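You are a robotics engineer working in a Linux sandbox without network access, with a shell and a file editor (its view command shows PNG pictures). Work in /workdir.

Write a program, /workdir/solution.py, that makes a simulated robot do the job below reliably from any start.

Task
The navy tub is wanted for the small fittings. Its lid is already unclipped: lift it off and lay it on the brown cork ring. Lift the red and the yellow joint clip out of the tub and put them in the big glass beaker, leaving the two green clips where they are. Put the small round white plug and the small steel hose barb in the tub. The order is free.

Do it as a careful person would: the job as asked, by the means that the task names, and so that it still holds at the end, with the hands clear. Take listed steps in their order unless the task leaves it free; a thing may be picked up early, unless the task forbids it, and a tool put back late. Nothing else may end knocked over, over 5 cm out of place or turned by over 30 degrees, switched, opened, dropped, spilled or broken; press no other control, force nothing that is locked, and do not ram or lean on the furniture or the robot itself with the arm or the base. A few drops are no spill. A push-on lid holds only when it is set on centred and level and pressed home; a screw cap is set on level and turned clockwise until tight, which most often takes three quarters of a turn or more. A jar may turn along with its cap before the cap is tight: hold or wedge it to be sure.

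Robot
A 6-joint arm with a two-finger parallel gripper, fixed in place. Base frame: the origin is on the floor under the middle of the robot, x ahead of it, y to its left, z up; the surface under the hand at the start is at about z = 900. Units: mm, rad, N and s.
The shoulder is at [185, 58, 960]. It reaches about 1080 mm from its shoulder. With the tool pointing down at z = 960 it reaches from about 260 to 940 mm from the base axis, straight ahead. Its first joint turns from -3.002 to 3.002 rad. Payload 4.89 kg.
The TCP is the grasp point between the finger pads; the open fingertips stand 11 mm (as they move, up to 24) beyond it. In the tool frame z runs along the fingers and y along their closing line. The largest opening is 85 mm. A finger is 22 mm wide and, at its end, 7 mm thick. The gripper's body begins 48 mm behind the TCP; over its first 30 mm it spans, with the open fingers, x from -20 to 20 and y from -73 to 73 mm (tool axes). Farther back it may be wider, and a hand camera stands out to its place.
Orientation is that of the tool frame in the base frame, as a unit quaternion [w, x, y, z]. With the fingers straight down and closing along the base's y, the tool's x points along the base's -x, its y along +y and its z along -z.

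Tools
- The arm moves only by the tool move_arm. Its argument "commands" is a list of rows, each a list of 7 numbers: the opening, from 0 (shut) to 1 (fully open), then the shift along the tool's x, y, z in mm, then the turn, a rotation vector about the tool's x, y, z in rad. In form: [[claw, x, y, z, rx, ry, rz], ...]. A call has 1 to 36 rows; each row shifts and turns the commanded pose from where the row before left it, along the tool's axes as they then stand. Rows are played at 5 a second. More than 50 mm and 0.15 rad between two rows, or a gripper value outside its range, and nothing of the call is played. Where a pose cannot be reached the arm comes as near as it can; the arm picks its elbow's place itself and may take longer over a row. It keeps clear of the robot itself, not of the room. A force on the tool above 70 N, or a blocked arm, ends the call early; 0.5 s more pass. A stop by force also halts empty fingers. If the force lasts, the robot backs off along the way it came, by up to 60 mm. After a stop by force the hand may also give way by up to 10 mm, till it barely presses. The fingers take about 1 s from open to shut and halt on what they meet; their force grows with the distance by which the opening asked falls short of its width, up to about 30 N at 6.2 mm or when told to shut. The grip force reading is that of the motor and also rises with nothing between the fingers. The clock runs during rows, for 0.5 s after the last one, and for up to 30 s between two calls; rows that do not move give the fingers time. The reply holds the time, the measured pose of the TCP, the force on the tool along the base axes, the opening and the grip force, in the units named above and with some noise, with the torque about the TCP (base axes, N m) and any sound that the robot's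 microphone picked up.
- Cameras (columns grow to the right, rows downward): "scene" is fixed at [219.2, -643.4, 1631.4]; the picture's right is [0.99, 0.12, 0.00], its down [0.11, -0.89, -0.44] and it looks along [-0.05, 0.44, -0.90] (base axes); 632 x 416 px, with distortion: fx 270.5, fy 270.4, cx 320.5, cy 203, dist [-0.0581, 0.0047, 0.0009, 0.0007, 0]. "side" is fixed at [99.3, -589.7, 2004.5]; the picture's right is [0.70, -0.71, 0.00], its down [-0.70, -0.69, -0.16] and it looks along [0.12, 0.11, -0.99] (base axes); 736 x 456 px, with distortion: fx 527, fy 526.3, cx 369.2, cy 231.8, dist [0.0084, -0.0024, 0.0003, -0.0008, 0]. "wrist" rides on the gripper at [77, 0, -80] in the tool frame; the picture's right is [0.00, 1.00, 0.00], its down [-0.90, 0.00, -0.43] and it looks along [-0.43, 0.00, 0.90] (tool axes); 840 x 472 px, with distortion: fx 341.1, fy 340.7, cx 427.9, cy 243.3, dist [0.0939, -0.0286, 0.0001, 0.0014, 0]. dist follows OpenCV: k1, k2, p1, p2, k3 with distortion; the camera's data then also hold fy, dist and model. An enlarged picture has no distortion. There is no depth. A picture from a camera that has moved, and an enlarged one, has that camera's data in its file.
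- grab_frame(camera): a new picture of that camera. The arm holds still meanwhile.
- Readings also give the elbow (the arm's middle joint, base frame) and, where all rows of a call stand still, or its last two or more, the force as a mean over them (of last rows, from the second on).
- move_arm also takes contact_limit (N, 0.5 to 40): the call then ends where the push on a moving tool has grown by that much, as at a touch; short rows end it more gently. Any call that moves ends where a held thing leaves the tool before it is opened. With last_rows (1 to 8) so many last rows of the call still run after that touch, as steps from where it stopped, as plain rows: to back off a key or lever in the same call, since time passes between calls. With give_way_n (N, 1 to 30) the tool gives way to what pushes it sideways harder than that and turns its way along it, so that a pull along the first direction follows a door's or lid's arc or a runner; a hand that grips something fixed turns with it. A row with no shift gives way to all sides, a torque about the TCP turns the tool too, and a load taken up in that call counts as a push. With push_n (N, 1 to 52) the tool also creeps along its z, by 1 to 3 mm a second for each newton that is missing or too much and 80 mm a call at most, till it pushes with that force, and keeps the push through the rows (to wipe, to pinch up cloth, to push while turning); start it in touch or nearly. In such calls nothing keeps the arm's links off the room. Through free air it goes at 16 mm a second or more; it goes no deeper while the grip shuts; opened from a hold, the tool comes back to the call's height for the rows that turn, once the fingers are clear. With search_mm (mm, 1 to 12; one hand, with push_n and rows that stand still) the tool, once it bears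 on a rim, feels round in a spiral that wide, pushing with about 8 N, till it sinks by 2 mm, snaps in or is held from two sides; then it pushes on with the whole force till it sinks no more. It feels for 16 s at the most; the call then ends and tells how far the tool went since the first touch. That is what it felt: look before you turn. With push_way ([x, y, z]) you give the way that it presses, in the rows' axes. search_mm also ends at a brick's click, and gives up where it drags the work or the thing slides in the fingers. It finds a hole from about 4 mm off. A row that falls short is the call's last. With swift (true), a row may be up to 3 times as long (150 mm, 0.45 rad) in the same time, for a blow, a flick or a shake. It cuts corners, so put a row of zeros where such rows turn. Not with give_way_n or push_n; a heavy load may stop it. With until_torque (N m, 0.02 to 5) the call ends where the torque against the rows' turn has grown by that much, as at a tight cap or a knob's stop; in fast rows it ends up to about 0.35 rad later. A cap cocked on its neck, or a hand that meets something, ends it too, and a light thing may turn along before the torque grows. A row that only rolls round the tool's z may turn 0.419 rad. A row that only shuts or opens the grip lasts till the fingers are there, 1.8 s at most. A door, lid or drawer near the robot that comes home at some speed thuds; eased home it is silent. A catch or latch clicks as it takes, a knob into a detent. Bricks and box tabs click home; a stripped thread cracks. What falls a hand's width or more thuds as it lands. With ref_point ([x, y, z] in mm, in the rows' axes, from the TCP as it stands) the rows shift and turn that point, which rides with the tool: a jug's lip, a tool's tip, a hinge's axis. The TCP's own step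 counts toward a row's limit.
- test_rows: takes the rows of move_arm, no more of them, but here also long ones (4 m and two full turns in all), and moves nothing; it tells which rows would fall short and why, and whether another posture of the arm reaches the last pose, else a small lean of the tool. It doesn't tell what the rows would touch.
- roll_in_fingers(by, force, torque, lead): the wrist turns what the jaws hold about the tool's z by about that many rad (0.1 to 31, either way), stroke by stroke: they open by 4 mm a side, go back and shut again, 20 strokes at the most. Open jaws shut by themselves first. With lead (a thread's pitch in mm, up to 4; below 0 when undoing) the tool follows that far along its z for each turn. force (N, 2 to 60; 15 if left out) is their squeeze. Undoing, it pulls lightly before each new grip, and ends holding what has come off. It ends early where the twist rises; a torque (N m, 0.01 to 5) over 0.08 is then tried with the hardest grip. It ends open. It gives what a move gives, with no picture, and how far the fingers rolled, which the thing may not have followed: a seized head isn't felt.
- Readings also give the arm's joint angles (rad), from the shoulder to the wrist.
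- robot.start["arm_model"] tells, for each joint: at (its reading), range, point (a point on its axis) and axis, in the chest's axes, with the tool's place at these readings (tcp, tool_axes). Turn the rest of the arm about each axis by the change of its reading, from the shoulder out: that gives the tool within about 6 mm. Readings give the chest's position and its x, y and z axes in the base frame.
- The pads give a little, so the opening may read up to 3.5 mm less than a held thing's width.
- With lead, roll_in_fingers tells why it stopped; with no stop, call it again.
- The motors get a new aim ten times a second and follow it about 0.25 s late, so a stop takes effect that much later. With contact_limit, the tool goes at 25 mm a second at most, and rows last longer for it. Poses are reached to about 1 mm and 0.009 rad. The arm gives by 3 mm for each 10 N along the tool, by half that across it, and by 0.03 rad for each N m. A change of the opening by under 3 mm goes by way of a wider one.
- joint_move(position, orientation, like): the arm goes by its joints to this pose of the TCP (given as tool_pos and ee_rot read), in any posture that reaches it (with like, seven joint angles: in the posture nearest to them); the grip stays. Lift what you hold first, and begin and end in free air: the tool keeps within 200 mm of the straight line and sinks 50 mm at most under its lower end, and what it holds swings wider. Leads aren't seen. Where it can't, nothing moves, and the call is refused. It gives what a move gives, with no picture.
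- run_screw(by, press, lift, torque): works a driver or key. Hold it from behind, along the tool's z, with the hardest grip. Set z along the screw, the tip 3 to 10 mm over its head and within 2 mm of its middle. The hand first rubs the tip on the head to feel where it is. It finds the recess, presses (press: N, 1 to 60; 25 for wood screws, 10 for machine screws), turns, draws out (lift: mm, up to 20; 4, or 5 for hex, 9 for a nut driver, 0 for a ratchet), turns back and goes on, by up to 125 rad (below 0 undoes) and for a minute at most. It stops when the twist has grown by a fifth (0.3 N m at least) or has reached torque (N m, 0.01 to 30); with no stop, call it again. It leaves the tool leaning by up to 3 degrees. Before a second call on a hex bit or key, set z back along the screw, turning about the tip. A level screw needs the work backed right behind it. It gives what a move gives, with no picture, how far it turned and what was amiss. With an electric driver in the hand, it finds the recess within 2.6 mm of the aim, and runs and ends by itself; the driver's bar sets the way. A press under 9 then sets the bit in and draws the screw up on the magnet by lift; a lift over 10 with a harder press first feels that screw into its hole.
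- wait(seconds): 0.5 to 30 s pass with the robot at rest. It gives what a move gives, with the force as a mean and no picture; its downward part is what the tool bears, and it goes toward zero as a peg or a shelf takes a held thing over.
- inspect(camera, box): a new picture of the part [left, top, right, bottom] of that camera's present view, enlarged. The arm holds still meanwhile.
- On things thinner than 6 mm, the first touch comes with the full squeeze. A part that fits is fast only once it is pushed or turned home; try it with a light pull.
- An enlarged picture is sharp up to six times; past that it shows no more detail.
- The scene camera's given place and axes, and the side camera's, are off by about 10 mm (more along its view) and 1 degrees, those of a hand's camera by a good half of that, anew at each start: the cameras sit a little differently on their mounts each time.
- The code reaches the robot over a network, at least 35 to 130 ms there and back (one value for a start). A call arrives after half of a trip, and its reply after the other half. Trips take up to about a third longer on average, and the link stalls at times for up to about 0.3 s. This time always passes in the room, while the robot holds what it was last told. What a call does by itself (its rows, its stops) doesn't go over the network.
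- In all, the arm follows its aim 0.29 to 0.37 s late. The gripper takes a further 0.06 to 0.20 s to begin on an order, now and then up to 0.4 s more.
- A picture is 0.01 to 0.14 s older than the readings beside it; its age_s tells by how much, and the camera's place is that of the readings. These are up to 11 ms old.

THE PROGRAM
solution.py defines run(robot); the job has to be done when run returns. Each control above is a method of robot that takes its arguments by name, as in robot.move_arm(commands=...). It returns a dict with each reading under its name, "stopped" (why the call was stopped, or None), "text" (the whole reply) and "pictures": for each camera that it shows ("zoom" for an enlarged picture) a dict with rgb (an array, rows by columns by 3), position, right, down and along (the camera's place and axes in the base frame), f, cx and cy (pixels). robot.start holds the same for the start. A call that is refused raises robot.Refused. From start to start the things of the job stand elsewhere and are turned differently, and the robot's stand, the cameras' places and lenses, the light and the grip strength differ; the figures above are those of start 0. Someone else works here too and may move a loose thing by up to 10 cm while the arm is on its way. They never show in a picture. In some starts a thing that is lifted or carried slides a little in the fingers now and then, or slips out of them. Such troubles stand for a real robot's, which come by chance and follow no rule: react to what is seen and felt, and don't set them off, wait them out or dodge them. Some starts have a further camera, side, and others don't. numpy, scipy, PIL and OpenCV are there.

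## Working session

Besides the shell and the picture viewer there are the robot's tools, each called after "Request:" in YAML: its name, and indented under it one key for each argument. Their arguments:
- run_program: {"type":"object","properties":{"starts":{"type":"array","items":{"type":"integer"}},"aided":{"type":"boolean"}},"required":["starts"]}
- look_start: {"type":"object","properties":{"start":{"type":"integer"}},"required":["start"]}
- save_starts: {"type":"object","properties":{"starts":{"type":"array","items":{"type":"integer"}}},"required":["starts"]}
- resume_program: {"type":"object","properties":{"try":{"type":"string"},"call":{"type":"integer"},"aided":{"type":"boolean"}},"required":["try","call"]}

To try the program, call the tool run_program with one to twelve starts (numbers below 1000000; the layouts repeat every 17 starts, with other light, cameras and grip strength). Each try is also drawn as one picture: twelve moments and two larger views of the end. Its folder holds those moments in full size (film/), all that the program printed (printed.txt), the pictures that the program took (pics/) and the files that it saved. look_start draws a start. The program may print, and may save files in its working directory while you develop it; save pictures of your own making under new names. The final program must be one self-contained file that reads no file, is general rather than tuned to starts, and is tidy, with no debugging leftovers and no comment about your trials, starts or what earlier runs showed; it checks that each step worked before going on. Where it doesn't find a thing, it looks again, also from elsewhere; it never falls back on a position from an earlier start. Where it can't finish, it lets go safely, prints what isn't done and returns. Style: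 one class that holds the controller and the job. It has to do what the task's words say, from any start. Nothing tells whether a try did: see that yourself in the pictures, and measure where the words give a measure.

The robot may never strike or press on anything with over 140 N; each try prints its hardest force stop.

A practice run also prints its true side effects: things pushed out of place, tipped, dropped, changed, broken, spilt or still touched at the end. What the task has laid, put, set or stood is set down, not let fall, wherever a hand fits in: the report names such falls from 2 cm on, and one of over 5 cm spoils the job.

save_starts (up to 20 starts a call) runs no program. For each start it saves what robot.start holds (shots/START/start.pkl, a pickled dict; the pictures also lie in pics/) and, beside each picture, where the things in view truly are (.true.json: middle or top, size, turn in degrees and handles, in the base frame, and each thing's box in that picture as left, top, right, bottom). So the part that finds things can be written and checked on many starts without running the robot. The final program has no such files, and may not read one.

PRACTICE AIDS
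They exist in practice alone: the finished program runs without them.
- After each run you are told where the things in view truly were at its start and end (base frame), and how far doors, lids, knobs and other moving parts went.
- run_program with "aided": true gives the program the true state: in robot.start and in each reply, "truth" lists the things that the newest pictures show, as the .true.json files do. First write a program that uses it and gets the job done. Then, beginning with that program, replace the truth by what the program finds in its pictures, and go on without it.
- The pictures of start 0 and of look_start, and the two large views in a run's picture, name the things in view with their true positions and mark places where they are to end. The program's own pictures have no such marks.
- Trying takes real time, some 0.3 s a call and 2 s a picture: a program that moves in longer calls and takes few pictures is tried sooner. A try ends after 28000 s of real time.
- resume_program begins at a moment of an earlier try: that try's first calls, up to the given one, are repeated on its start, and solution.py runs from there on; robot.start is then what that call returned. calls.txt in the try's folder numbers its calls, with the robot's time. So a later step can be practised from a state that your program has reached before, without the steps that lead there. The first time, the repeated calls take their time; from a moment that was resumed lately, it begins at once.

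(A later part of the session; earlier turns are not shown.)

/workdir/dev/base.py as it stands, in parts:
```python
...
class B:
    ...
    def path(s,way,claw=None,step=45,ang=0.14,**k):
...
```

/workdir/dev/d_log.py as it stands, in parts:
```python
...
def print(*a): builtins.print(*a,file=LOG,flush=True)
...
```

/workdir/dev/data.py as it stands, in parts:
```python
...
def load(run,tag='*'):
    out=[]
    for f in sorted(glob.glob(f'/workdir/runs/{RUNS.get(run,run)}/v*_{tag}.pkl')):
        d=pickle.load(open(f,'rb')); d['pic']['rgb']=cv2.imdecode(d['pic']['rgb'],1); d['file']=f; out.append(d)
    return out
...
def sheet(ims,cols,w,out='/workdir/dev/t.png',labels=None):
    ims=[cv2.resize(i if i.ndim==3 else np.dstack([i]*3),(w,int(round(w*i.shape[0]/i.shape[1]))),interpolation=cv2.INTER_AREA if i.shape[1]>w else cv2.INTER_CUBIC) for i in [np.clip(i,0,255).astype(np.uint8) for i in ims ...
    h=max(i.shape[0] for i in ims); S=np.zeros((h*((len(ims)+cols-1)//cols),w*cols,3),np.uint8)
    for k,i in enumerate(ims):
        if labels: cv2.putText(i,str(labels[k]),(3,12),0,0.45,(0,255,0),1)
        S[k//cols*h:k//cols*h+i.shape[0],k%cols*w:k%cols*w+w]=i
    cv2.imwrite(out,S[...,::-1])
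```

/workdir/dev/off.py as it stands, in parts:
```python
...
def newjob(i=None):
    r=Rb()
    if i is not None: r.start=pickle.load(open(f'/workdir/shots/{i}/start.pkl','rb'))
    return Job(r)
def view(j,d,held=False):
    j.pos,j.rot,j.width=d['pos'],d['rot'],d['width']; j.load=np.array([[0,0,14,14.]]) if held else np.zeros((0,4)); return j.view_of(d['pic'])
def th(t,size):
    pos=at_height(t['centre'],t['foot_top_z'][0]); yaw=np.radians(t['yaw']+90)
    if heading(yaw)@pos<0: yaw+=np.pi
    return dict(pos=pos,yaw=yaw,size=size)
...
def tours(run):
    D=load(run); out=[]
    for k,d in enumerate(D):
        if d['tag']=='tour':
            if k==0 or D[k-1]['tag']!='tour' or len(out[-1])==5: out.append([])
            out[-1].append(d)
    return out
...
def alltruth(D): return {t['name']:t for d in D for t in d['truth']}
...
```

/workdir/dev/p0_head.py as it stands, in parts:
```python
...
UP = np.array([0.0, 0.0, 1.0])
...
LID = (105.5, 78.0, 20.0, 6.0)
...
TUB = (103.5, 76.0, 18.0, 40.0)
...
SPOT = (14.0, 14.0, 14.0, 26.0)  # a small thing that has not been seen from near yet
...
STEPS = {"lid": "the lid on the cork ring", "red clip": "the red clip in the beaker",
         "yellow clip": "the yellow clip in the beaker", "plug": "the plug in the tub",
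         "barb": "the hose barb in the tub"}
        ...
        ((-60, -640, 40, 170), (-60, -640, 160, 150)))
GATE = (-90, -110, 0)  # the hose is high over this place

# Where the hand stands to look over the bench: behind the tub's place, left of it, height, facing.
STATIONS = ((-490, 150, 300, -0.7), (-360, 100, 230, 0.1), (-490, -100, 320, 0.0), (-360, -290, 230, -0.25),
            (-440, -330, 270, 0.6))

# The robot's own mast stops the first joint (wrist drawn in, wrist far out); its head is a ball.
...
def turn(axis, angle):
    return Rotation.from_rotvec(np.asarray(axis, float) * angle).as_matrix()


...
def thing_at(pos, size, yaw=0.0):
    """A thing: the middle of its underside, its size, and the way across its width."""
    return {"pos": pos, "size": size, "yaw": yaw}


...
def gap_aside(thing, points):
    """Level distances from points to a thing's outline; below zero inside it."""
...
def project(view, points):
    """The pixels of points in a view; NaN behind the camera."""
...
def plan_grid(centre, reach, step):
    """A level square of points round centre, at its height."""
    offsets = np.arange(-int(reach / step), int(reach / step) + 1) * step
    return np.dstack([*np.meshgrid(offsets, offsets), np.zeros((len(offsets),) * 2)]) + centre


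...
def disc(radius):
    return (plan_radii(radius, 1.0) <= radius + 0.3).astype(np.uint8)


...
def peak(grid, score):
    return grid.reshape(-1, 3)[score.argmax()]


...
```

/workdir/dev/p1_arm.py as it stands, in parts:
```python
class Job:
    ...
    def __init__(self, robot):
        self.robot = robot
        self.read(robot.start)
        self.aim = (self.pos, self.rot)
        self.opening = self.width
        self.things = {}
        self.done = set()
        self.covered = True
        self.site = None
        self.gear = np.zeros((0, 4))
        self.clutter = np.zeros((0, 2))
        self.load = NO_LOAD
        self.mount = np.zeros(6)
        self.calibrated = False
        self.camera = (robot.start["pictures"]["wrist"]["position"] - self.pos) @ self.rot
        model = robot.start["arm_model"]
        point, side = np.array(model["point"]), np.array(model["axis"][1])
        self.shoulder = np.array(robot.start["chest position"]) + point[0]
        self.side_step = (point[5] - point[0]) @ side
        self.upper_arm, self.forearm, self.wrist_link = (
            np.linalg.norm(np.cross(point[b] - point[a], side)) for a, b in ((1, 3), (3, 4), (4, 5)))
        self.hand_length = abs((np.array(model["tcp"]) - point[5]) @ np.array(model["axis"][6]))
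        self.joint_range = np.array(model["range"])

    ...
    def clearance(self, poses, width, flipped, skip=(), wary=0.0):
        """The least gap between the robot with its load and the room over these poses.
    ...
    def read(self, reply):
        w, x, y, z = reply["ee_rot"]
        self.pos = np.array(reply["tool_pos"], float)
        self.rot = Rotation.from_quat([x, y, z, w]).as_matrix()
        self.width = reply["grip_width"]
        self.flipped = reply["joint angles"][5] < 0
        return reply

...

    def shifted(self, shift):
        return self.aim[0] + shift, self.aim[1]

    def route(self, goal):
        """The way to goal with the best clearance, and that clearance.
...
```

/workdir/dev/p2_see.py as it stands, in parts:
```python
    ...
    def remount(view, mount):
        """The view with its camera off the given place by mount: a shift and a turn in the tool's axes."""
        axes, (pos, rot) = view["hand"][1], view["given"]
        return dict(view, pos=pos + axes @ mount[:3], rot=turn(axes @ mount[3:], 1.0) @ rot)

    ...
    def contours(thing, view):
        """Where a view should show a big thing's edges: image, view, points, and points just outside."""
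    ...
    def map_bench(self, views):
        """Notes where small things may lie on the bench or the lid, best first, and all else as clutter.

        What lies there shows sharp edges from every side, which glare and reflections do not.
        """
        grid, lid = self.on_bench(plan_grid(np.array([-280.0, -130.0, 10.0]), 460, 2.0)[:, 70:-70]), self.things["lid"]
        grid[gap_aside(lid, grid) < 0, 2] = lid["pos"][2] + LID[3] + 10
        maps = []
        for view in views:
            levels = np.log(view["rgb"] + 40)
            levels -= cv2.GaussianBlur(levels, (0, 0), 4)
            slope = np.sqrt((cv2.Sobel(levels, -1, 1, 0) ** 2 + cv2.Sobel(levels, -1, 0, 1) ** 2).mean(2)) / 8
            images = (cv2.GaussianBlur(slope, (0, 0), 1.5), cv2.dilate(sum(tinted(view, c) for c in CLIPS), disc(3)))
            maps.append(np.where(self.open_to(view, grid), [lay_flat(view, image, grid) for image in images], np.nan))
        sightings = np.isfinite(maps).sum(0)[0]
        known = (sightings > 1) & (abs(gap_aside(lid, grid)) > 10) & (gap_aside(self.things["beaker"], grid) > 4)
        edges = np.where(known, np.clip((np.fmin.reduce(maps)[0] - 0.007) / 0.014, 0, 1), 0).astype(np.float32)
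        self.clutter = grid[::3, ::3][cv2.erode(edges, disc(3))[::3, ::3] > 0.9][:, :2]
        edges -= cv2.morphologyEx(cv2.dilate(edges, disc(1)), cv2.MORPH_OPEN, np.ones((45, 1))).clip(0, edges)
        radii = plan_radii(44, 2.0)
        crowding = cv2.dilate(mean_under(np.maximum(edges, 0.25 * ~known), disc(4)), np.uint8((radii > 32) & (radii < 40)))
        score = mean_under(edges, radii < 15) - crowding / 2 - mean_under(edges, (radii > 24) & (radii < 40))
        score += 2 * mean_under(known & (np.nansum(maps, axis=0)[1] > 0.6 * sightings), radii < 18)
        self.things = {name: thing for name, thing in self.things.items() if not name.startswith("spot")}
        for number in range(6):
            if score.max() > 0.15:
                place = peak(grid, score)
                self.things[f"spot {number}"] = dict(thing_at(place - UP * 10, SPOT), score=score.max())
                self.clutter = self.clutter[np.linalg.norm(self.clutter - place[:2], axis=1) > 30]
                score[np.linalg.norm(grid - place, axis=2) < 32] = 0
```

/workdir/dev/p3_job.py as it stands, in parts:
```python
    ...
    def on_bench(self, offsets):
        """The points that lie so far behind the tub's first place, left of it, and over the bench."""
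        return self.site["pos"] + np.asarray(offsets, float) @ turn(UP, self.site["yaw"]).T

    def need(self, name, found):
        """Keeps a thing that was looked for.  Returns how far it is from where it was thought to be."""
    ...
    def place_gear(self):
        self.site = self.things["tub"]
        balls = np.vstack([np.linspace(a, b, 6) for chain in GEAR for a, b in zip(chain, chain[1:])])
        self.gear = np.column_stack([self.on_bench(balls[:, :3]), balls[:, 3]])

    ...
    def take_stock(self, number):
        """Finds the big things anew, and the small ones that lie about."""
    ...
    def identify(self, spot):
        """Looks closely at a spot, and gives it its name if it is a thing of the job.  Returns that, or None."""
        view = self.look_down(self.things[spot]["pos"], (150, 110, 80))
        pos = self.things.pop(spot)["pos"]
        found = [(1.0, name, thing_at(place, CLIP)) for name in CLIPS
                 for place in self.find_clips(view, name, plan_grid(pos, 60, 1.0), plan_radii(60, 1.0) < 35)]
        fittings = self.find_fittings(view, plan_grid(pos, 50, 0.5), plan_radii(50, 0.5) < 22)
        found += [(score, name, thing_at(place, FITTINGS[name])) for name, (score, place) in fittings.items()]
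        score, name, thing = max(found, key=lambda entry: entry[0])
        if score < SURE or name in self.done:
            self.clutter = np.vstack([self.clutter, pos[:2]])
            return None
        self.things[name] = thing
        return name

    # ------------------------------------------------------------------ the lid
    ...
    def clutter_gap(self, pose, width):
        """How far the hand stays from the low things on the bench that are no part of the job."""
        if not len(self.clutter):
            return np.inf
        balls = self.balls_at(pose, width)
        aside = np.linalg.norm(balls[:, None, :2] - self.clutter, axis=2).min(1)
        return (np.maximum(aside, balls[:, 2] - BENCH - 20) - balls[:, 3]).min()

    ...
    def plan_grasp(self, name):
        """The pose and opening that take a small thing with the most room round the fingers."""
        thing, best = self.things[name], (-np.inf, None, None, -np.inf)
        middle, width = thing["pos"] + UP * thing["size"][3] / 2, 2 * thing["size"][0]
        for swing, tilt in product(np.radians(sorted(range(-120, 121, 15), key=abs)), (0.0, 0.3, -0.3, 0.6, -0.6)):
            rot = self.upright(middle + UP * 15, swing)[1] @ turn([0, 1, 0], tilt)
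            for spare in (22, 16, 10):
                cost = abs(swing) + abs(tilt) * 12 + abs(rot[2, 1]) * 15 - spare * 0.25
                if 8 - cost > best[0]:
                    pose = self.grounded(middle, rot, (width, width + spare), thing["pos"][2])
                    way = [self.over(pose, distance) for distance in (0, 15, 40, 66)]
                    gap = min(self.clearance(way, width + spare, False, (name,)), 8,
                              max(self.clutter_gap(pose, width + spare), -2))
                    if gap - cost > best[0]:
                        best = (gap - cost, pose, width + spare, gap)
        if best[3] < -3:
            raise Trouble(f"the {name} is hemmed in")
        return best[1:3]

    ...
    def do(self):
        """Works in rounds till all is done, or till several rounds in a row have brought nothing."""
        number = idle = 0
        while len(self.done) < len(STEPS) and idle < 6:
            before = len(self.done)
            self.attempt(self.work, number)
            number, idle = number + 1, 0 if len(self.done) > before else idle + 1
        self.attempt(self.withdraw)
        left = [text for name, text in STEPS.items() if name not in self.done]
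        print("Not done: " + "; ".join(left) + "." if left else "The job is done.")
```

```bash
cd /workdir; cat dev/d_log.py; cat dev/off.py; cat dev/t7.py; cat dev/t10.py; cat dev/ev.sh; cat dev/build.sh; ls runs | tail -20
```

```text
import pickle, traceback, builtins, sys
LOG=open('log.txt','w')
def print(*a): builtins.print(*a,file=LOG,flush=True)
np.set_printoptions(suppress=True,precision=1,linewidth=200,legacy='1.25')
FULL={'lid':'navy tub lid','tub':'navy clip tub','ring':'cork ring','beaker':'big beaker','plug':'white blanking plug','barb':'steel hose barb'}
class Spy:
    def __init__(s,r): s.r=r; s.start=r.start; s.Refused=r.Refused; s.n=0; s.T={}; s.clips=[]; s.upd(r.start)
    def upd(s,o):
        s.clips=[t for t in o.get('truth') or [] if t['name']=='joint clip'] or s.clips
        for t in o.get('truth') or []:
            p=s.T.get(t['name'])
            if p and t['name'] in FULL.values() and t['name']!='navy tub lid' and apart(p['centre'],t['centre'])>8 and not len(s.j.load): print('  (moved',t['name'],p['centre'],t['centre'],t['tilt'],')')
            s.T[t['name']]=t
    def __getattr__(s,k):
        def f(**a):
            o=getattr(s.r,k)(**a); s.upd(o)
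            if k in('grab_frame','inspect'):
                fr=[x.name for x in traceback.extract_stack() if x.name not in('f','look','look_down','find','<listcomp>','<dictcomp>')]; tag=fr[-1]+('Z' if k=='inspect' else '')
                p=list(o['pictures'].values())[0]; q=dict(p); q['rgb']=cv2.imencode('.png',p['rgb'])[1]; j=s.j
                pickle.dump(dict(pic=q,pos=j.pos,rot=j.rot,width=j.width,load=j.load,mount=j.mount,things=dict(j.things),site=j.site,truth=o.get('truth'),tag=tag),open(f'v{s.n:03d}_{tag}.pkl','wb')); s.n+=1
            return o
        return f
class Dev(Job):
    clock=0
    def read(self, reply):
        self.clock=reply['clock']; self.text=reply['text']; super().read(reply)
        fr=[x.name for x in traceback.extract_stack()][-5:-1]
        if reply.get('stopped'): print('  STOP t',self.clock,fr[:2],reply['stopped'][:110],np.round(reply['tool_pos']))
        if 'sound' in reply['text'] or 'heard' in reply['text']: print('  SOUND',self.clock,[l for l in reply['text'].split('\n') if 'sound' in l or 'heard' in l])
        if hasattr(self,'aim'): print('.',self.clock,*fr[:3],np.round(self.pos),'e',self.pos-self.aim[0],round(Rotation.from_matrix(self.rot.T@self.aim[1]).magnitude()*1000),'ask',round(self.opening),'w',reply['grip_width'],'F',reply['ft_force'])
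        return reply
    def err(self,name,t):
        if 'clip' in name: T=min(self.robot.clips,key=lambda c:apart(c['centre'],t['pos']),default=None)
        else: T=self.robot.T.get(FULL.get(name))
        return '' if T is None else f"ERR {apart(T['centre'],t['pos']):.1f} {(t['pos']-T['centre'])[:2]@turn(UP,self.site['yaw'] if self.site else 0)[:2,:2]}"
    def need(self,name,found):
        if found: print('  see',name,sys._getframe(1).f_code.co_name,np.round(found['pos']),round(found.get('share',0),2),self.err(name,found))
        return super().need(name,found)
    def find_ring(self,*a):
        r=super().find_ring(*a); print('  ring',sys._getframe(1).f_code.co_name,r and (round(r['share'],2),self.err('ring',r))); return r
    def find_fittings(self,*a):
        r=super().find_fittings(*a); print('  fittings',sys._getframe(1).f_code.co_name,{k:(round(float(v[0]),2),self.err(k,dict(pos=v[1]))[:9]) for k,v in r.items()}); return r
    def map_bench(self,v):
        super().map_bench(v); print('  spots',[np.round((t['pos']-self.site['pos'])@turn(UP,self.site['yaw'])).astype(int).tolist() for n,t in self.things.items() if 'spot' in n])
    def work(self,n):
        print('ROUND',n,'t',self.clock,sorted(self.done)); super().work(n)
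    def plan_lifting(self):
        r=super().plan_lifting(); print('  lift plan',np.round(r[0],2).tolist(),round(np.degrees(r[1]))); return r
    def plan_grasp(self,name):
        r=super().plan_grasp(name); print('  grasp plan',name,self.err(name,self.things[name]),'swing',round(np.degrees(wrap(bearing(-r[0][1][:,0])-bearing(r[0][0]-self.shoulder)))),'lean',round(np.degrees(np.arccos(-r[0][1][2,2]))),r[1],round(self.clearance([r[0]],r[1],False,(name,)),1)); return r
    def plan_laying(self,hold,present):
        r=super().plan_laying(hold,present); print('  lay plan',np.round(r[0]['pos']-self.things['ring']['pos']),round(np.degrees(r[0]['yaw']-present))); return r
    def route(self,*a,**k):
        r=super().route(*a,**k)
        if r[1]<10: print('  route gap',round(r[1],1),'to',np.round(a[0][0]))
        return r
    def pick(self,name):
        r=super().pick(name); print('  picked',name,'t',self.clock,'w',self.width); return r


def run(robot):
    s=Spy(robot); j=s.j=Dev(s)
    try: j.do()
    except Exception as e:
        print(traceback.format_exc()[-900:]); builtins.print('CRASH',repr(e))
    print('END t',j.clock,sorted(j.done)); builtins.print(len(j.done),'done')
import sys,time; sys.path.insert(0,'/workdir/dev')
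from data import *
exec(''.join(open(f'/workdir/dev/{n}.py').read() for n in ('p0_head','p1_arm','p2_see','p3_job')))
np.set_printoptions(suppress=True,precision=1,linewidth=200,legacy='1.25')
START=pickle.load(open('/workdir/shots/0/start.pkl','rb'))
class Rb: start=START
def newjob(i=None):
    r=Rb()
    if i is not None: r.start=pickle.load(open(f'/workdir/shots/{i}/start.pkl','rb'))
    return Job(r)
def view(j,d,held=False):
    j.pos,j.rot,j.width=d['pos'],d['rot'],d['width']; j.load=np.array([[0,0,14,14.]]) if held else np.zeros((0,4)); return j.view_of(d['pic'])
def th(t,size):
    pos=at_height(t['centre'],t['foot_top_z'][0]); yaw=np.radians(t['yaw']+90)
    if heading(yaw)@pos<0: yaw+=np.pi
    return dict(pos=pos,yaw=yaw,size=size)
def calibrated(i):
    j=newjob(i if isinstance(i,int) else None); D=load(i,'survey'); V=[view(j,d) for d in D]; ok=j.calibrate(V); assert ok
    return j,D,[view(j,d) for d in D]
def tours(run):
    D=load(run); out=[]
    for k,d in enumerate(D):
        if d['tag']=='tour':
            if k==0 or D[k-1]['tag']!='tour' or len(out[-1])==5: out.append([])
            out[-1].append(d)
    return out
def lastmount(run): return pickle.load(open(sorted(glob.glob(f'/workdir/runs/{run}/v*.pkl'))[-1],'rb'))['mount']
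def alltruth(D): return {t['name']:t for d in D for t in d['truth']}
def setup(run,D,mount=None):
    j=newjob(); j.mount=lastmount(run) if mount is None else mount; T=alltruth(D)
    for n,f,s in (('lid','navy tub lid',LID),('tub','navy clip tub',TUB),('ring','cork ring',RING),('beaker','big beaker',BEAKER)):
        if f in T: j.things[n]=th(T[f],s)
    j.site=D[-1]['site']
    return j,[view(j,d) for d in D]
from off import *
src=open('p2_see.py').read(); a=src.index('    def map_bench'); import textwrap
exec(textwrap.dedent(src[a:]).replace('    for number in range(6)','    global DBG; DBG=(grid,edges,score.copy())\n    for number in range(6)')); 
ims=[]
for spec in sys.argv[1:]:
    run,ks=spec.split(':')
    for k in map(int,ks.split(',')):
        D=tours(run)[k]; j,V=setup(run,D); map_bench(j,V); G,e,s=DBG; out=[run,k]
        M=np.dstack([e*255]*3); T=[t for d in D for t in d['truth']]
        for c in j.clutter: r,c=np.unravel_index(np.linalg.norm(G[...,:2]-c,axis=2).argmin(),e.shape); M[r,c]=(0,0,255)
        for n,t in j.things.items():
            if 'spot' in n:
                r,c=np.unravel_index(np.linalg.norm(G[...,:2]-t['pos'][:2],axis=2).argmin(),e.shape); cv2.circle(M,(int(c),int(r)),14,(255,0,0),1)
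                w=min(T,key=lambda w:apart(w['centre'],t['pos'])); d=apart(w['centre'],t['pos'])
                out+=[f"{w['name'][-4:]}({d:.0f})" if d<15 else np.round((t['pos']-j.site['pos'])@turn(UP,j.site['yaw']))[:2].astype(int).tolist(),f"{t['score']:.2f}"]
        ims+=[np.rot90(M,1)[:,::-1]]; print(*out)
sheet(ims,4,461)
from off import *
from t1 import err
for run in sys.argv[1:]:
    for D in tours(run)[:3]:
        T=alltruth(D); 
        if T['navy tub lid']['centre'][2]<940: break
        j=newjob(); j.need('lid',D[0]['things']['lid']); j.place_gear(); V=[view(j,d) for d in D]; j.tour=lambda n:V; t0=time.time()
        try: j.take_stock(0)
        except Trouble as e: print(run,e); continue
        print(run,*[err(j.things[n],T[f],s)+f"{j.things[n]['share']:.2f}" for n,f,s in (('lid','navy tub lid',LID),('ring','cork ring',RING),('beaker','big beaker',BEAKER))],j.mount[:3],np.degrees(j.mount[3:]),round(time.time()-t0,1))
for d in "$@"; do echo "== $d $(grep END $d/log.txt | cut -c1-16) rounds $(grep -c ROUND $d/log.txt)"; grep -v '^\. ' $d/log.txt | grep -E 'STOP|SOUND|Trouble|Not done|left out|route gap|Error|\(moved|ERR ([5-9]|[0-9][0-9]+)\.' | grep -v fittings | sed 's/; the commanded pose[^[]*/ /; s/stopped in row [0-9]*: //; s/the force on the tool changed by as much as was asked/TOUCH/' | cut -c1-200; done
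cd /workdir/dev; if [ "$1" = dev ]; then T=d_log.py; else T=p9_tail.py; fi; cat p0_head.py p1_arm.py p2_see.py p3_job.py $T > ../solution.py; python -m py_compile ../solution.py
014_start0
014_start3
014_start7
015_start1
015_start2
015_start4
015_start5
015_start6
015_start8
015_start9
016_start10
016_start11
016_start12
016_start13
016_start14
016_start15
016_start16
016_start9
017_start17
017_start26
```

View /workdir/start0/pics/000_scene.png

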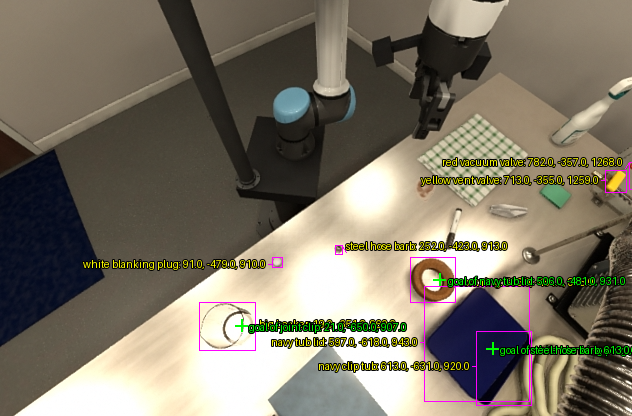

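```bash
cd /workdir/dev; cat data.py; ls ../shots | tr '\n' ' '; cat > t11.py <<'E'
from off import *
import json
for i in range(17):
    T={}
    for f in glob.glob(f'/workdir/shots/{i}/pics/*.true.json')+glob.glob(f'/workdir/shots/{i}/*.true.json'):
        d=json.load(open(f)); d=d if isinstance(d,list) else d.get('things',d)
        for t in d: T[t['name']]=t
    if 'navy clip tub' not in T: print(i,list(T)); continue
    tub=th(T['navy clip tub'],TUB); R=turn(UP,tub['yaw'])
    print(i,*[f"{n[-6:]} {np.round((np.array(T[n]['centre'])-tub['pos'])@R)[:2].astype(int).tolist()}" for n in ('white blanking plug','steel hose barb','cork ring','big beaker') if n in T])
E
python t11.py
```

```text
import pickle,glob,cv2,numpy as np,os
RUNS={0:'014_start0',3:'014_start3',7:'014_start7',**{i:f'015_start{i}' for i in (1,2,4,5,6,8,9)},**{i:f'016_start{i}' for i in range(10,17)}}
RUNS=dict(sorted(RUNS.items()))
def load(run,tag='*'):
    out=[]
    for f in sorted(glob.glob(f'/workdir/runs/{RUNS.get(run,run)}/v*_{tag}.pkl')):
        d=pickle.load(open(f,'rb')); d['pic']['rgb']=cv2.imdecode(d['pic']['rgb'],1); d['file']=f; out.append(d)
    return out
def truth(d,name):
    return [t for t in d['truth'] if name in t['name']]
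def sheet(ims,cols,w,out='/workdir/dev/t.png',labels=None):
    ims=[cv2.resize(i if i.ndim==3 else np.dstack([i]*3),(w,int(round(w*i.shape[0]/i.shape[1]))),interpolation=cv2.INTER_AREA if i.shape[1]>w else cv2.INTER_CUBIC) for i in [np.clip(i,0,255).astype(np.uint8) for i in ims]]
    h=max(i.shape[0] for i in ims); S=np.zeros((h*((len(ims)+cols-1)//cols),w*cols,3),np.uint8)
    for k,i in enumerate(ims):
        if labels: cv2.putText(i,str(labels[k]),(3,12),0,0.45,(0,255,0),1)
        S[k//cols*h:k//cols*h+i.shape[0],k%cols*w:k%cols*w+w]=i
    cv2.imwrite(out,S[...,::-1])
0 1 10 11 12 13 14 15 16 2 3 4 5 6 7 8 9 0 g plug [-490, -236] e barb [-407, -87] k ring [-180, 40] beaker [-428, -412]
1 g plug [-390, 124] e barb [-354, -67] k ring [-205, 55] beaker [-380, -244]
2 g plug [-470, 21] e barb [-506, -65] k ring [-268, -22] beaker [-470, -165]
3 g plug [-516, 40] e barb [-323, 87] k ring [-199, -145] beaker [-421, -205]
4 g plug [-448, -4] e barb [-513, 92] k ring [-230, -29] beaker [-452, -213]
5 g plug [-536, 86] e barb [-398, 157] k ring [-305, -60] beaker [-343, -330]
6 g plug [-335, -19] e barb [-378, 127] k ring [-159, 14] beaker [-318, -134]
7 g plug [-355, 83] e barb [-310, 91] k ring [-358, -56] beaker [-479, -386]
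8 g plug [-322, -63] e barb [-496, -21] k ring [-224, -162] beaker [-450, -263]
9 g plug [-509, -173] e barb [-542, -56] k ring [-395, 91] beaker [-337, -387]
10 g plug [-523, -29] e barb [-433, 5] k ring [-215, -59] beaker [-515, -236]
11 g plug [-407, -186] e barb [-535, 127] k ring [-197, -141] beaker [-356, -317]
12 g plug [-474, 57] e barb [-516, 127] k ring [-302, -52] beaker [-486, -115]
13 g plug [-406, 89] e barb [-297, 118] k ring [-243, -22] beaker [-389, -294]
14 g plug [-367, -281] e barb [-313, 142] k ring [-176, -161] beaker [-491, -225]
15 g plug [-341, -47] e barb [-401, 139] k ring [-170, -7] beaker [-337, -406]
16 g plug [-337, 65] e barb [-452, 138] k ring [-238, -17] beaker [-347, -397]
```

```bash
cd /workdir/dev; python t7.py 017_start17:0,1,2,3 017_start26:0,1,2,3 2>&1 | tail -12
```

```text
017_start17 0 barb(0) 0.94 [-38, 296] 0.71 plug(4) 0.62 [-202, 178] 0.35 [-346, -478] 0.28 [-230, 316] 0.25
017_start17 1 barb(0) 0.97 [-198, 146] 0.72 [-36, 296] 0.56 plug(3) 0.55 [-342, -472] 0.33 [-588, -414] 0.32
017_start17 2 barb(2) 0.96 plug(3) 0.58 [-350, -470] 0.33 [-186, 148] 0.28 [-230, 316] 0.26 [-242, 256] 0.21
017_start17 3 barb(1) 0.80 plug(3) 0.73 [34, 254] 0.54 [-32, 308] 0.51 [-218, 154] 0.32 [-198, 326] 0.31
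017_start26 0 barb(2) 0.81 plug(3) 0.70 [-470, 300] 0.65 [-276, 238] 0.41 [-270, 310] 0.38 [-232, 158] 0.32
017_start26 1 barb(1) 0.84 plug(1) 0.56 [-70, 298] 0.44 [-210, 144] 0.35 [-228, -468] 0.29 [-272, 248] 0.28
017_start26 2 clip(2) 2.18 plug(2) 0.64 [-24, -454] 0.39 [36, 250] 0.36 [-196, -498] 0.33 [-270, 248] 0.27
Traceback (most recent call last):
  File "/workdir/dev/t7.py", line 8, in <module>
    D=tours(run)[k]; j,V=setup(run,D); map_bench(j,V); G,e,s=DBG; out=[run,k]
      ~~~~~~~~~~^^^
IndexError: list index out of range
```

View /workdir/dev/t.png

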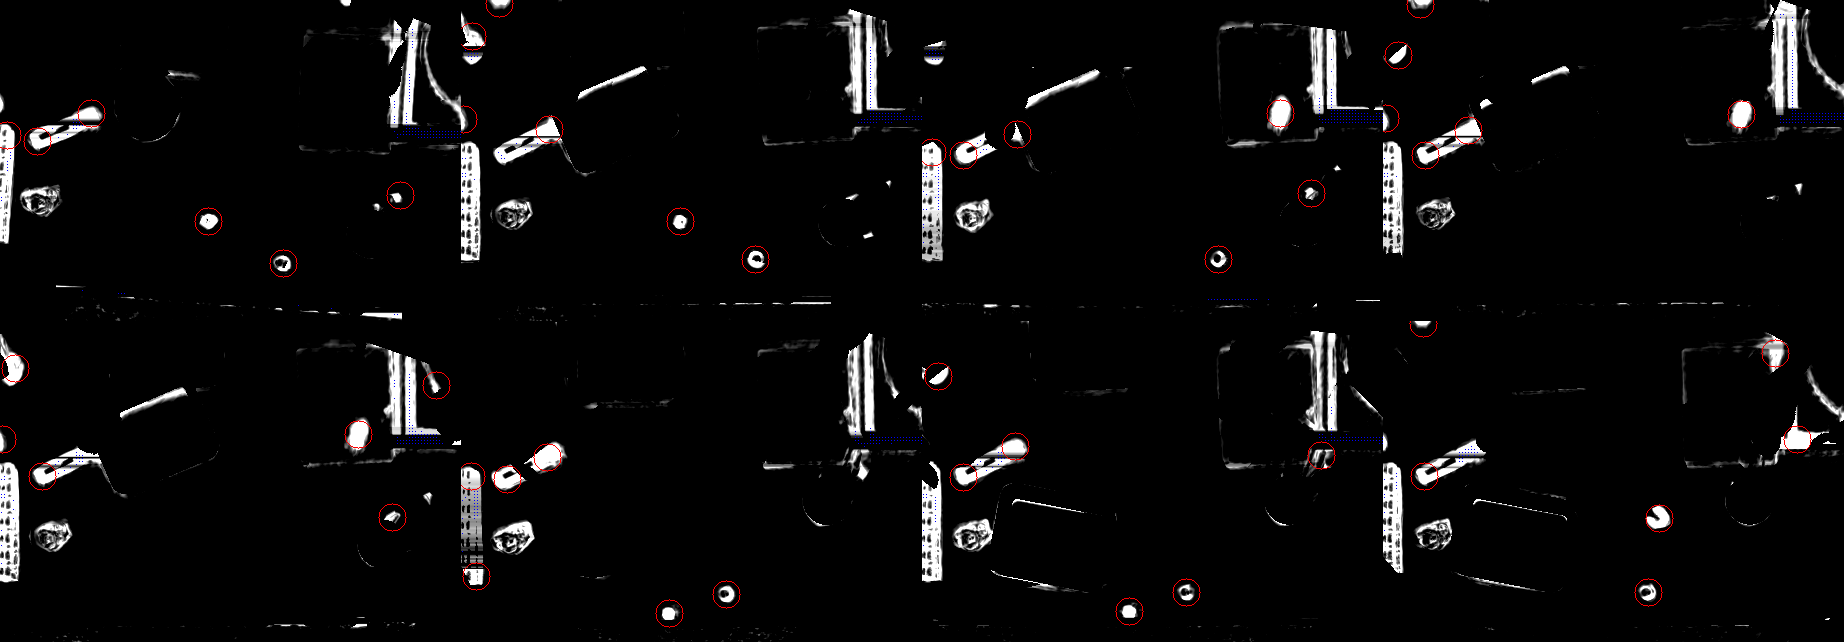

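```bash
cd /workdir/dev; python - <<'E'
s=open('p2_see.py').read()
a=s.index("        grid, lid = self.on_bench(plan_grid(np.array([-280.0")
b=s.index("        grid[gap_aside(lid, grid) < 0, 2]")
s=s[:a]+'''        offsets = plan_grid(np.array([-280.0, -130.0, 10.0]), 460, 2.0)[:, 70:-70]
        grid, lid = self.on_bench(offsets), self.things["lid"]
'''+s[b:]
s=s.replace("cv2.erode(edges, disc(3))[::3, ::3] > 0.9]","cv2.erode(edges, disc(2))[::3, ::3] > 0.7]")
a=s.index('        self.things = {name: thing for name, thing in self.things.items() if not name.startswith("spot")}')
s=s[:a]+'''        score *= np.any([gap_aside(area, offsets) < 0 for area in FREE_BENCH], axis=0)
        self.things = {name: thing for name, thing in self.things.items() if not name.startswith("spot")}
        for number in range(6):
            if score.max() > (0.15 if self.idle else 0.4):
                place = peak(grid, score)
                self.things[f"spot {number}"] = dict(thing_at(place - UP * 10, SPOT), score=score.max())
                score[np.linalg.norm(grid - place, axis=2) < 32] = 0
'''
open('p2_see.py','w').write(s)
s=open('p0_head.py').read()
s=s.replace('''GATE = (-90, -110, 0)  # the hose is high over this place
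''','''GATE = (-90, -110, 0)  # the hose is high over this place

# The parts of the bench that the gear leaves free: middle, then half length and half width.
FREE_BENCH = ({"pos": (-370, -115, 0), "size": (385, 200, 0, 0), "yaw": 0.0},
              {"pos": (-50, -95, 0), "size": (295, 150, 0, 0), "yaw": 0.0})
''')
open('p0_head.py','w').write(s)
s=open('p1_arm.py').read()
s=s.replace("        self.covered = True\n","        self.idle = 0\n        self.covered = True\n",1)
s=s.replace('''    def shifted(self, shift):
        return self.aim[0] + shift, self.aim[1]

''','')
open('p1_arm.py','w').write(s)
s=open('p3_job.py').read()
s=s.replace('''        number = idle = 0
        while len(self.done) < len(STEPS) and idle < 6:''','''        number = 0
        while len(self.done) < len(STEPS) and self.idle < 6:''')
s=s.replace("number, idle = number + 1, 0 if len(self.done) > before else idle + 1","number, self.idle = number + 1, 0 if len(self.done) > before else self.idle + 1")
s=s.replace('''            self.clutter = np.vstack([self.clutter, pos[:2]])
            return None
        self.things[name] = thing
''','''            return None
        self.things[name] = thing
        self.clutter = self.clutter[np.linalg.norm(self.clutter - thing["pos"][:2], axis=1) > 28]
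''')
open('p3_job.py','w').write(s)
E
grep -n shifted *.py | head; python - <<'E'
import sys; sys.path.insert(0,'/workdir/dev')
from off import *
print(len(tours('017_start17')),len(tours('017_start26')))
E
python t7.py 017_start17:0,1,4,5,6 017_start26:0,1,2 2>&1 | tail -12; python t10.py 017_start17 017_start26
```

```text
p2_see.py:151:        """The thing shifted, and turned by up to 45 degrees, to where a patch of its colour fits it best."""
11 3
017_start17 0 barb(0) 0.94 plug(4) 0.62
017_start17 1 barb(0) 0.97 [-198, 146] 0.72 plug(3) 0.55
017_start17 4 clip(5) 1.90 plug(3) 0.60
017_start17 5 clip(3) 2.06
017_start17 6 clip(5) 1.95
017_start26 0 barb(2) 0.81 plug(3) 0.70 [-276, 238] 0.41
017_start26 1 barb(1) 0.84 plug(1) 0.56
017_start26 2 clip(2) 2.18 plug(2) 0.64
017_start17 (-12.1, -1.7, 0.2)0.94 (  0.8, -0.2)0.63 ( -1.3,  0.3)0.89 [12.  -0.3 -2.7] [ 0.2  0.4 -0.1] 2.9
017_start17 (-12.6, -0.5,-0.1)0.89 (  0.3,  0.7)0.72 ( -1.3,  0.8)0.86 [12.2 -0.8 -2.8] [ 0.   0.3 -0.2] 3.3
017_start17 (-11.3, -1.3, 0.3)0.83 (  0.4, -0.1)0.70 ( -1.5,  0.6)0.89 [12.2  0.1 -2.5] [ 0.3  0.3 -0.1] 3.0
017_start26 (  2.2,  1.3, 0.4)0.97 ( -0.5,  0.3)0.97 ( -2.3, -0.9)0.91 [-8.3 -5.5  8.3] [ 0.2 -0.5 -0.6] 2.7
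```

View /workdir/dev/t.png

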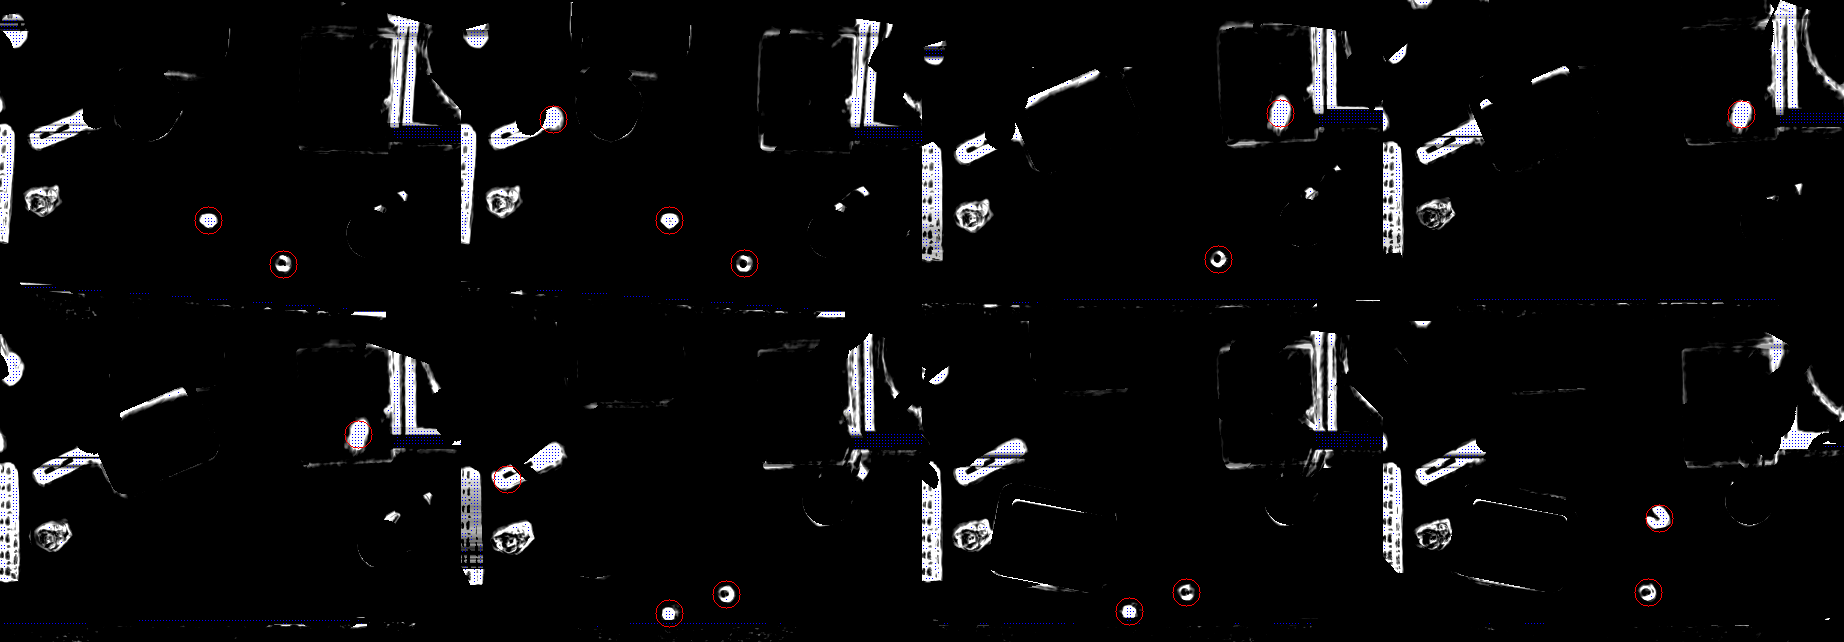

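```bash
cd /workdir/dev; python - <<'E'
s=open('p2_see.py').read()
l='        self.clutter = grid[::3, ::3][cv2.erode(edges, disc(2))[::3, ::3] > 0.7][:, :2]\n'
m='        edges -= cv2.morphologyEx(cv2.dilate(edges, disc(1)), cv2.MORPH_OPEN, np.ones((45, 1))).clip(0, edges)\n'
s=s.replace(l+m,m+l); open('p2_see.py','w').write(s)
s=open('p3_job.py').read()
s=s.replace('''                    gap = min(self.clearance(way, width + spare, False, (name,)), 8,
                              max(self.clutter_gap(pose, width + spare), -2))
''','''                    gap = min(self.clearance(way, width + spare, False, (name,)), 8)
                    cost += np.clip(4 - self.clutter_gap(pose, width + spare), 0, 6)
''')
open('p3_job.py','w').write(s)
E
cat > t12.py <<'E'
from off import *
run=sys.argv[1]; D=tours(run)[0]; T=alltruth(D)
j=newjob(); j.need('lid',D[0]['things']['lid']); j.place_gear(); V=[view(j,d) for d in D]; j.tour=lambda n:V; j.take_stock(0)
V=[j.remount(v,j.mount) for v in V]; ims=[]
true=th(T['navy tub lid'],LID)
for key in ('rgb','not navy'):
  for v in V:
    im=v['rgb'].copy()*1.3 if key=='rgb' else np.dstack([np.nan_to_num(v[key])*3+180]*3)
    c=project(v,true['pos']); 
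    if not np.isfinite(c).all(): continue
    x,y=np.clip(c,(110,75),(730,397)).astype(int); im=cv2.resize(im[y-75:y+75,x-110:x+110],None,fx=3,fy=3,interpolation=cv2.INTER_CUBIC)
    for t,col in ((true,(0,255,0)),(j.things['lid'],(255,0,0))):
        for p in project(v,j.contours(t,v)[0][2]):
            if np.isfinite(p).all(): cv2.circle(im,(int((p[0]-x+110.5)*3),int((p[1]-y+75.5)*3)),1,col,-1)
    ims.append(im)
sheet(ims,len(ims)//2,400)
E
python t12.py 017_start17
```

```text
(no output)
```

View /workdir/dev/t.png

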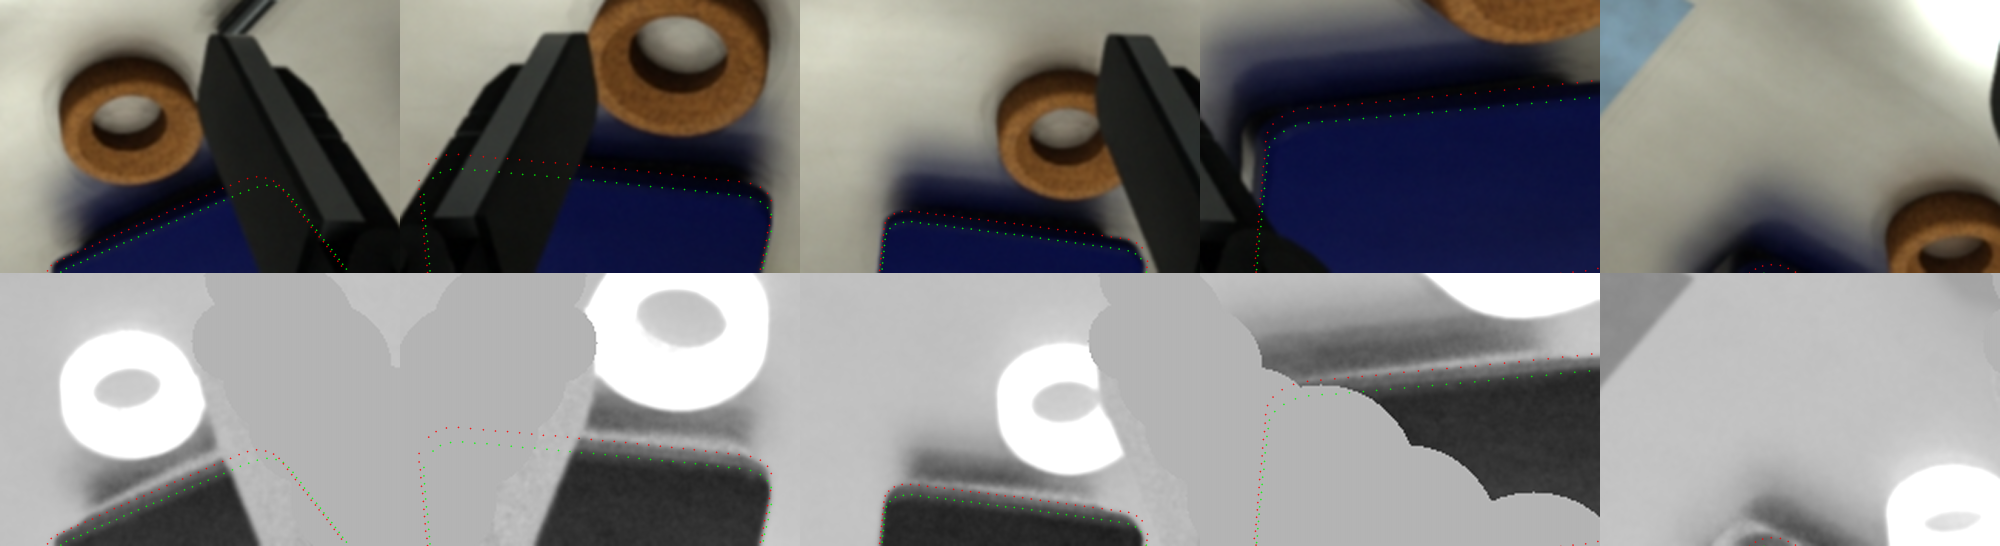

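```bash
cd /workdir; grep -v '^\. ' runs/017_start17/log.txt | cut -c1-170 | head -60; cat dev/t4.py
```

```text
ROUND 0 t 0.0 []
  see lid find_site [ 595. -605.  940.] 0 ERR 13.1 [-2.1 12.9]
  see lid take_stock [ 590. -616.  940.] 0.94 ERR 7.1 [-6.3 -3.3]
  ring take_stock None
Trouble: the ring is not in sight.
ROUND 1 t 18.9 []
  see lid take_stock [ 586. -610.  940.] 0.9 ERR 13.2 [-13.1  -1.4]
  ring take_stock None
Trouble: the ring is not in sight.
ROUND 2 t 35.4 []
  see lid take_stock [ 581. -609.  940.] 0.83 ERR 18.1 [-17.8  -3.3]
  ring take_stock (0.61, 'ERR 8.0 [-8.   0.5]')
  see ring take_stock [ 500. -475.  900.] 0.61 ERR 8.0 [-8.   0.5]
  see lid take_stock [ 596. -618.  940.] 0.99 ERR 1.1 [-0.5 -0.9]
  see ring take_stock [ 506. -481.  900.] 0.8 ERR 0.3 [0.3 0. ]
  see beaker take_stock [  20. -649.  900.] 0.9 ERR 1.7 [-0.8  1.5]
  spots [[-403, -107, 0], [60, -346, 0], [-477, -262, 0], [-111, 102, 0], [-388, 222, 0]]
  lift plan [-45.0, 0.0, 1.0] 23
  see lid lift_lid [ 598. -615.  940.] 0.88 ERR 3.2 [-1.3  2.9]
  ring lift_lid (0.88, 'ERR 4.0 [-2.6  3. ]')
  lay plan [-15.   5.  30.] 25
  ring lay_lid None
  lay plan [-15.   5.  30.] 25
  ring lay_lid (0.51, 'ERR 3.0 [1.9 2.3]')
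ROUND 3 t 94.4 []
  see lid check_lid [ 491. -480.  930.] 1.0 ERR 5.3 [-5.  -1.7]
  see beaker take_stock [  20. -649.  900.] 0.92 ERR 1.7 [-0.6  1.6]
  spots [[-403, -108, 0], [-110, -78, 0]]
  see tub look_in_tub [ 613. -631.  900.] 1.0 ERR 0.5 [0.5 0. ]
  fittings look_in_tub {'plug': (0.45, 'ERR 547.0'), 'barb': (0.18, 'ERR 343.7')}
  grasp plan red clip ERR 3.6 [3.5 0.5] swing 0 lean 20 49.0 7.7
  picked red clip t 132.8 w 32.8
  STOP t 137.2 ['put_in_beaker', 'travel'] stopped in row 19: the held thing left the tool; the commanded pose is now the measured one [ 132. -646. 1068.]
Trouble: stopped in row 19: the held thing left the tool; the commanded pose is now the measured one.
  see tub look_in_tub [ 613. -631.  900.] 1.0 ERR 0.2 [0.2 0. ]
  fittings look_in_tub {'plug': (0.43, 'ERR 547.1'), 'barb': (0.17, 'ERR 343.4')}
  grasp plan yellow clip ERR 1.3 [ 1.3 -0.3] swing 0 lean 10 55.0 17.4
  picked yellow clip t 152.6 w 31.4
  see beaker put_in_beaker [  20. -649.  900.] 0.97 ERR 2.5 [-0.5  2.4]
  see beaker put_in_beaker [  21. -649.  900.] 0.97 ERR 2.3 [-0.   2.3]
  see tub look_in_tub [ 613. -631.  900.] 1.0 ERR 0.2 [0.2 0.1]
  fittings look_in_tub {'plug': (0.41, 'ERR 546.5'), 'barb': (0.17, 'ERR 343.4')}
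  fittings identify {'plug': (0.26, 'ERR 149.1'), 'barb': (0.65, 'ERR 1.2 [')}
  grasp plan barb ERR 1.2 [-0.4  1.1] swing 0 lean 0 44.0 121.5
  picked barb t 189.9 w 20.5
  see tub put_in_tub [ 612. -631.  900.] 1.0 ERR 0.9 [-0.8 -0.3]
  STOP t 200.3 ['put_in_tub', 'set_down'] stopped in row 17: the force on the tool changed by as much as was asked; the commanded pose now lies on the r [ 614. -627.  931
  see tub look_in_tub [ 613. -631.  900.] 1.0 ERR 0.2 [ 0.1 -0.1]
  fittings look_in_tub {'plug': (0.4, 'ERR 546.1'), 'barb': (0.57, 'ERR 8.1 [')}
  fittings identify {'plug': (0.17, 'ERR 398.3'), 'barb': (0.2, 'ERR 146.2')}
ROUND 4 t 210.8 ['barb', 'lid', 'yellow clip']
  see lid check_lid [ 489. -479.  930.] 1.0 ERR 7.5 [-7.2 -2.3]
  see beaker take_stock [  20. -650.  900.] 0.8 ERR 1.3 [-0.5  1.3]
  spots [[-241, 142, 0], [-478, -263, 0], [-345, -445, 0], [-21, -410, 0], [-117, -80, 0]]
  see tub look_in_tub [ 613. -631.  900.] 1.0 ERR 0.3 [ 0.  -0.3]
  fittings look_in_tub {'plug': (0.39, 'ERR 546.8'), 'barb': (0.56, 'ERR 8.3 [')}
  see tub look_in_tub [ 613. -631.  900.] 1.0 ERR 0.5 [-0.4 -0.1]
  fittings look_in_tub {'plug': (0.43, 'ERR 546.0'), 'barb': (0.56, 'ERR 8.3 [')}
  route gap 9.0 to [ 551. -439. 1050.]
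  fittings identify {'plug': (0.38, 'ERR 478.2'), 'barb': (0.24, 'ERR 271.5')}
from off import *
from t1 import tr,err
sh=lambda j:''
M=pickle.load(open('mounts.pkl','rb'))
def calibrated(i):
    j=newjob(i); D=load(i,'survey'); V=j.calibrate([view(j,d) for d in D]); V=j.calibrate(V,(th(tr(D,'tub lid'),LID),th(tr(D,'cork'),RING))); return j,D,V
e0=err
err=lambda f,*a:e0(f,*a).replace(' ','')+(f"{f['share']:.2f}" if f else '')
for i in RUNS:
    j,D,V=calibrated(i); out=[i]; rng=np.random.default_rng(i)
    def off(t,size,s=6): 
        T=th(t,size); T['pos']=T['pos']+np.append(rng.normal(0,s,2),0); T['yaw']+=rng.normal(0,.03); return T
    for d in load(i,'lid')[-1:]:
        v=view(j,d); T=truth(d,'tub lid')[0]; out+=['lid',err(j.find_navy([v],off(T,LID),110),T,LID),sh(j)]
        T=tr(D,'cork'); out+=['r',err(j.find_ring([v],off(T,RING)['pos'],110),T,RING),sh(j)]
    for d in load(i,'ring')[:1]:
        v=view(j,d); T=tr(D,'cork'); out+=['ring',err(j.find_ring([v],off(T,RING)['pos'],110),T,RING),sh(j)]
    for d in load(i,'laid'):
        v=view(j,d); T=truth(d,'tub lid')[0]; out+=['laid',err(j.find_navy([v],off(T,LID),110),T,LID),sh(j)]
    out+=['tub']
    for d in load(i,'tub')[:1]+load(i,'tub')[-2:-1]:
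        v=view(j,d); T=truth(d,'clip tub')[0]; out+=[err(j.find_navy([v],off(T,TUB),110),T,TUB),sh(j)]
    print(*out,end=' B ');out=[]
    for d in load(i,'beaker')[:1]:
        v=view(j,d,d['width']<35); T=truth(d,'beaker')[0]; out+=[err(j.find_beaker([v],off(T,BEAKER)['pos'],110),T,BEAKER),sh(j)]
    print(*out)
```

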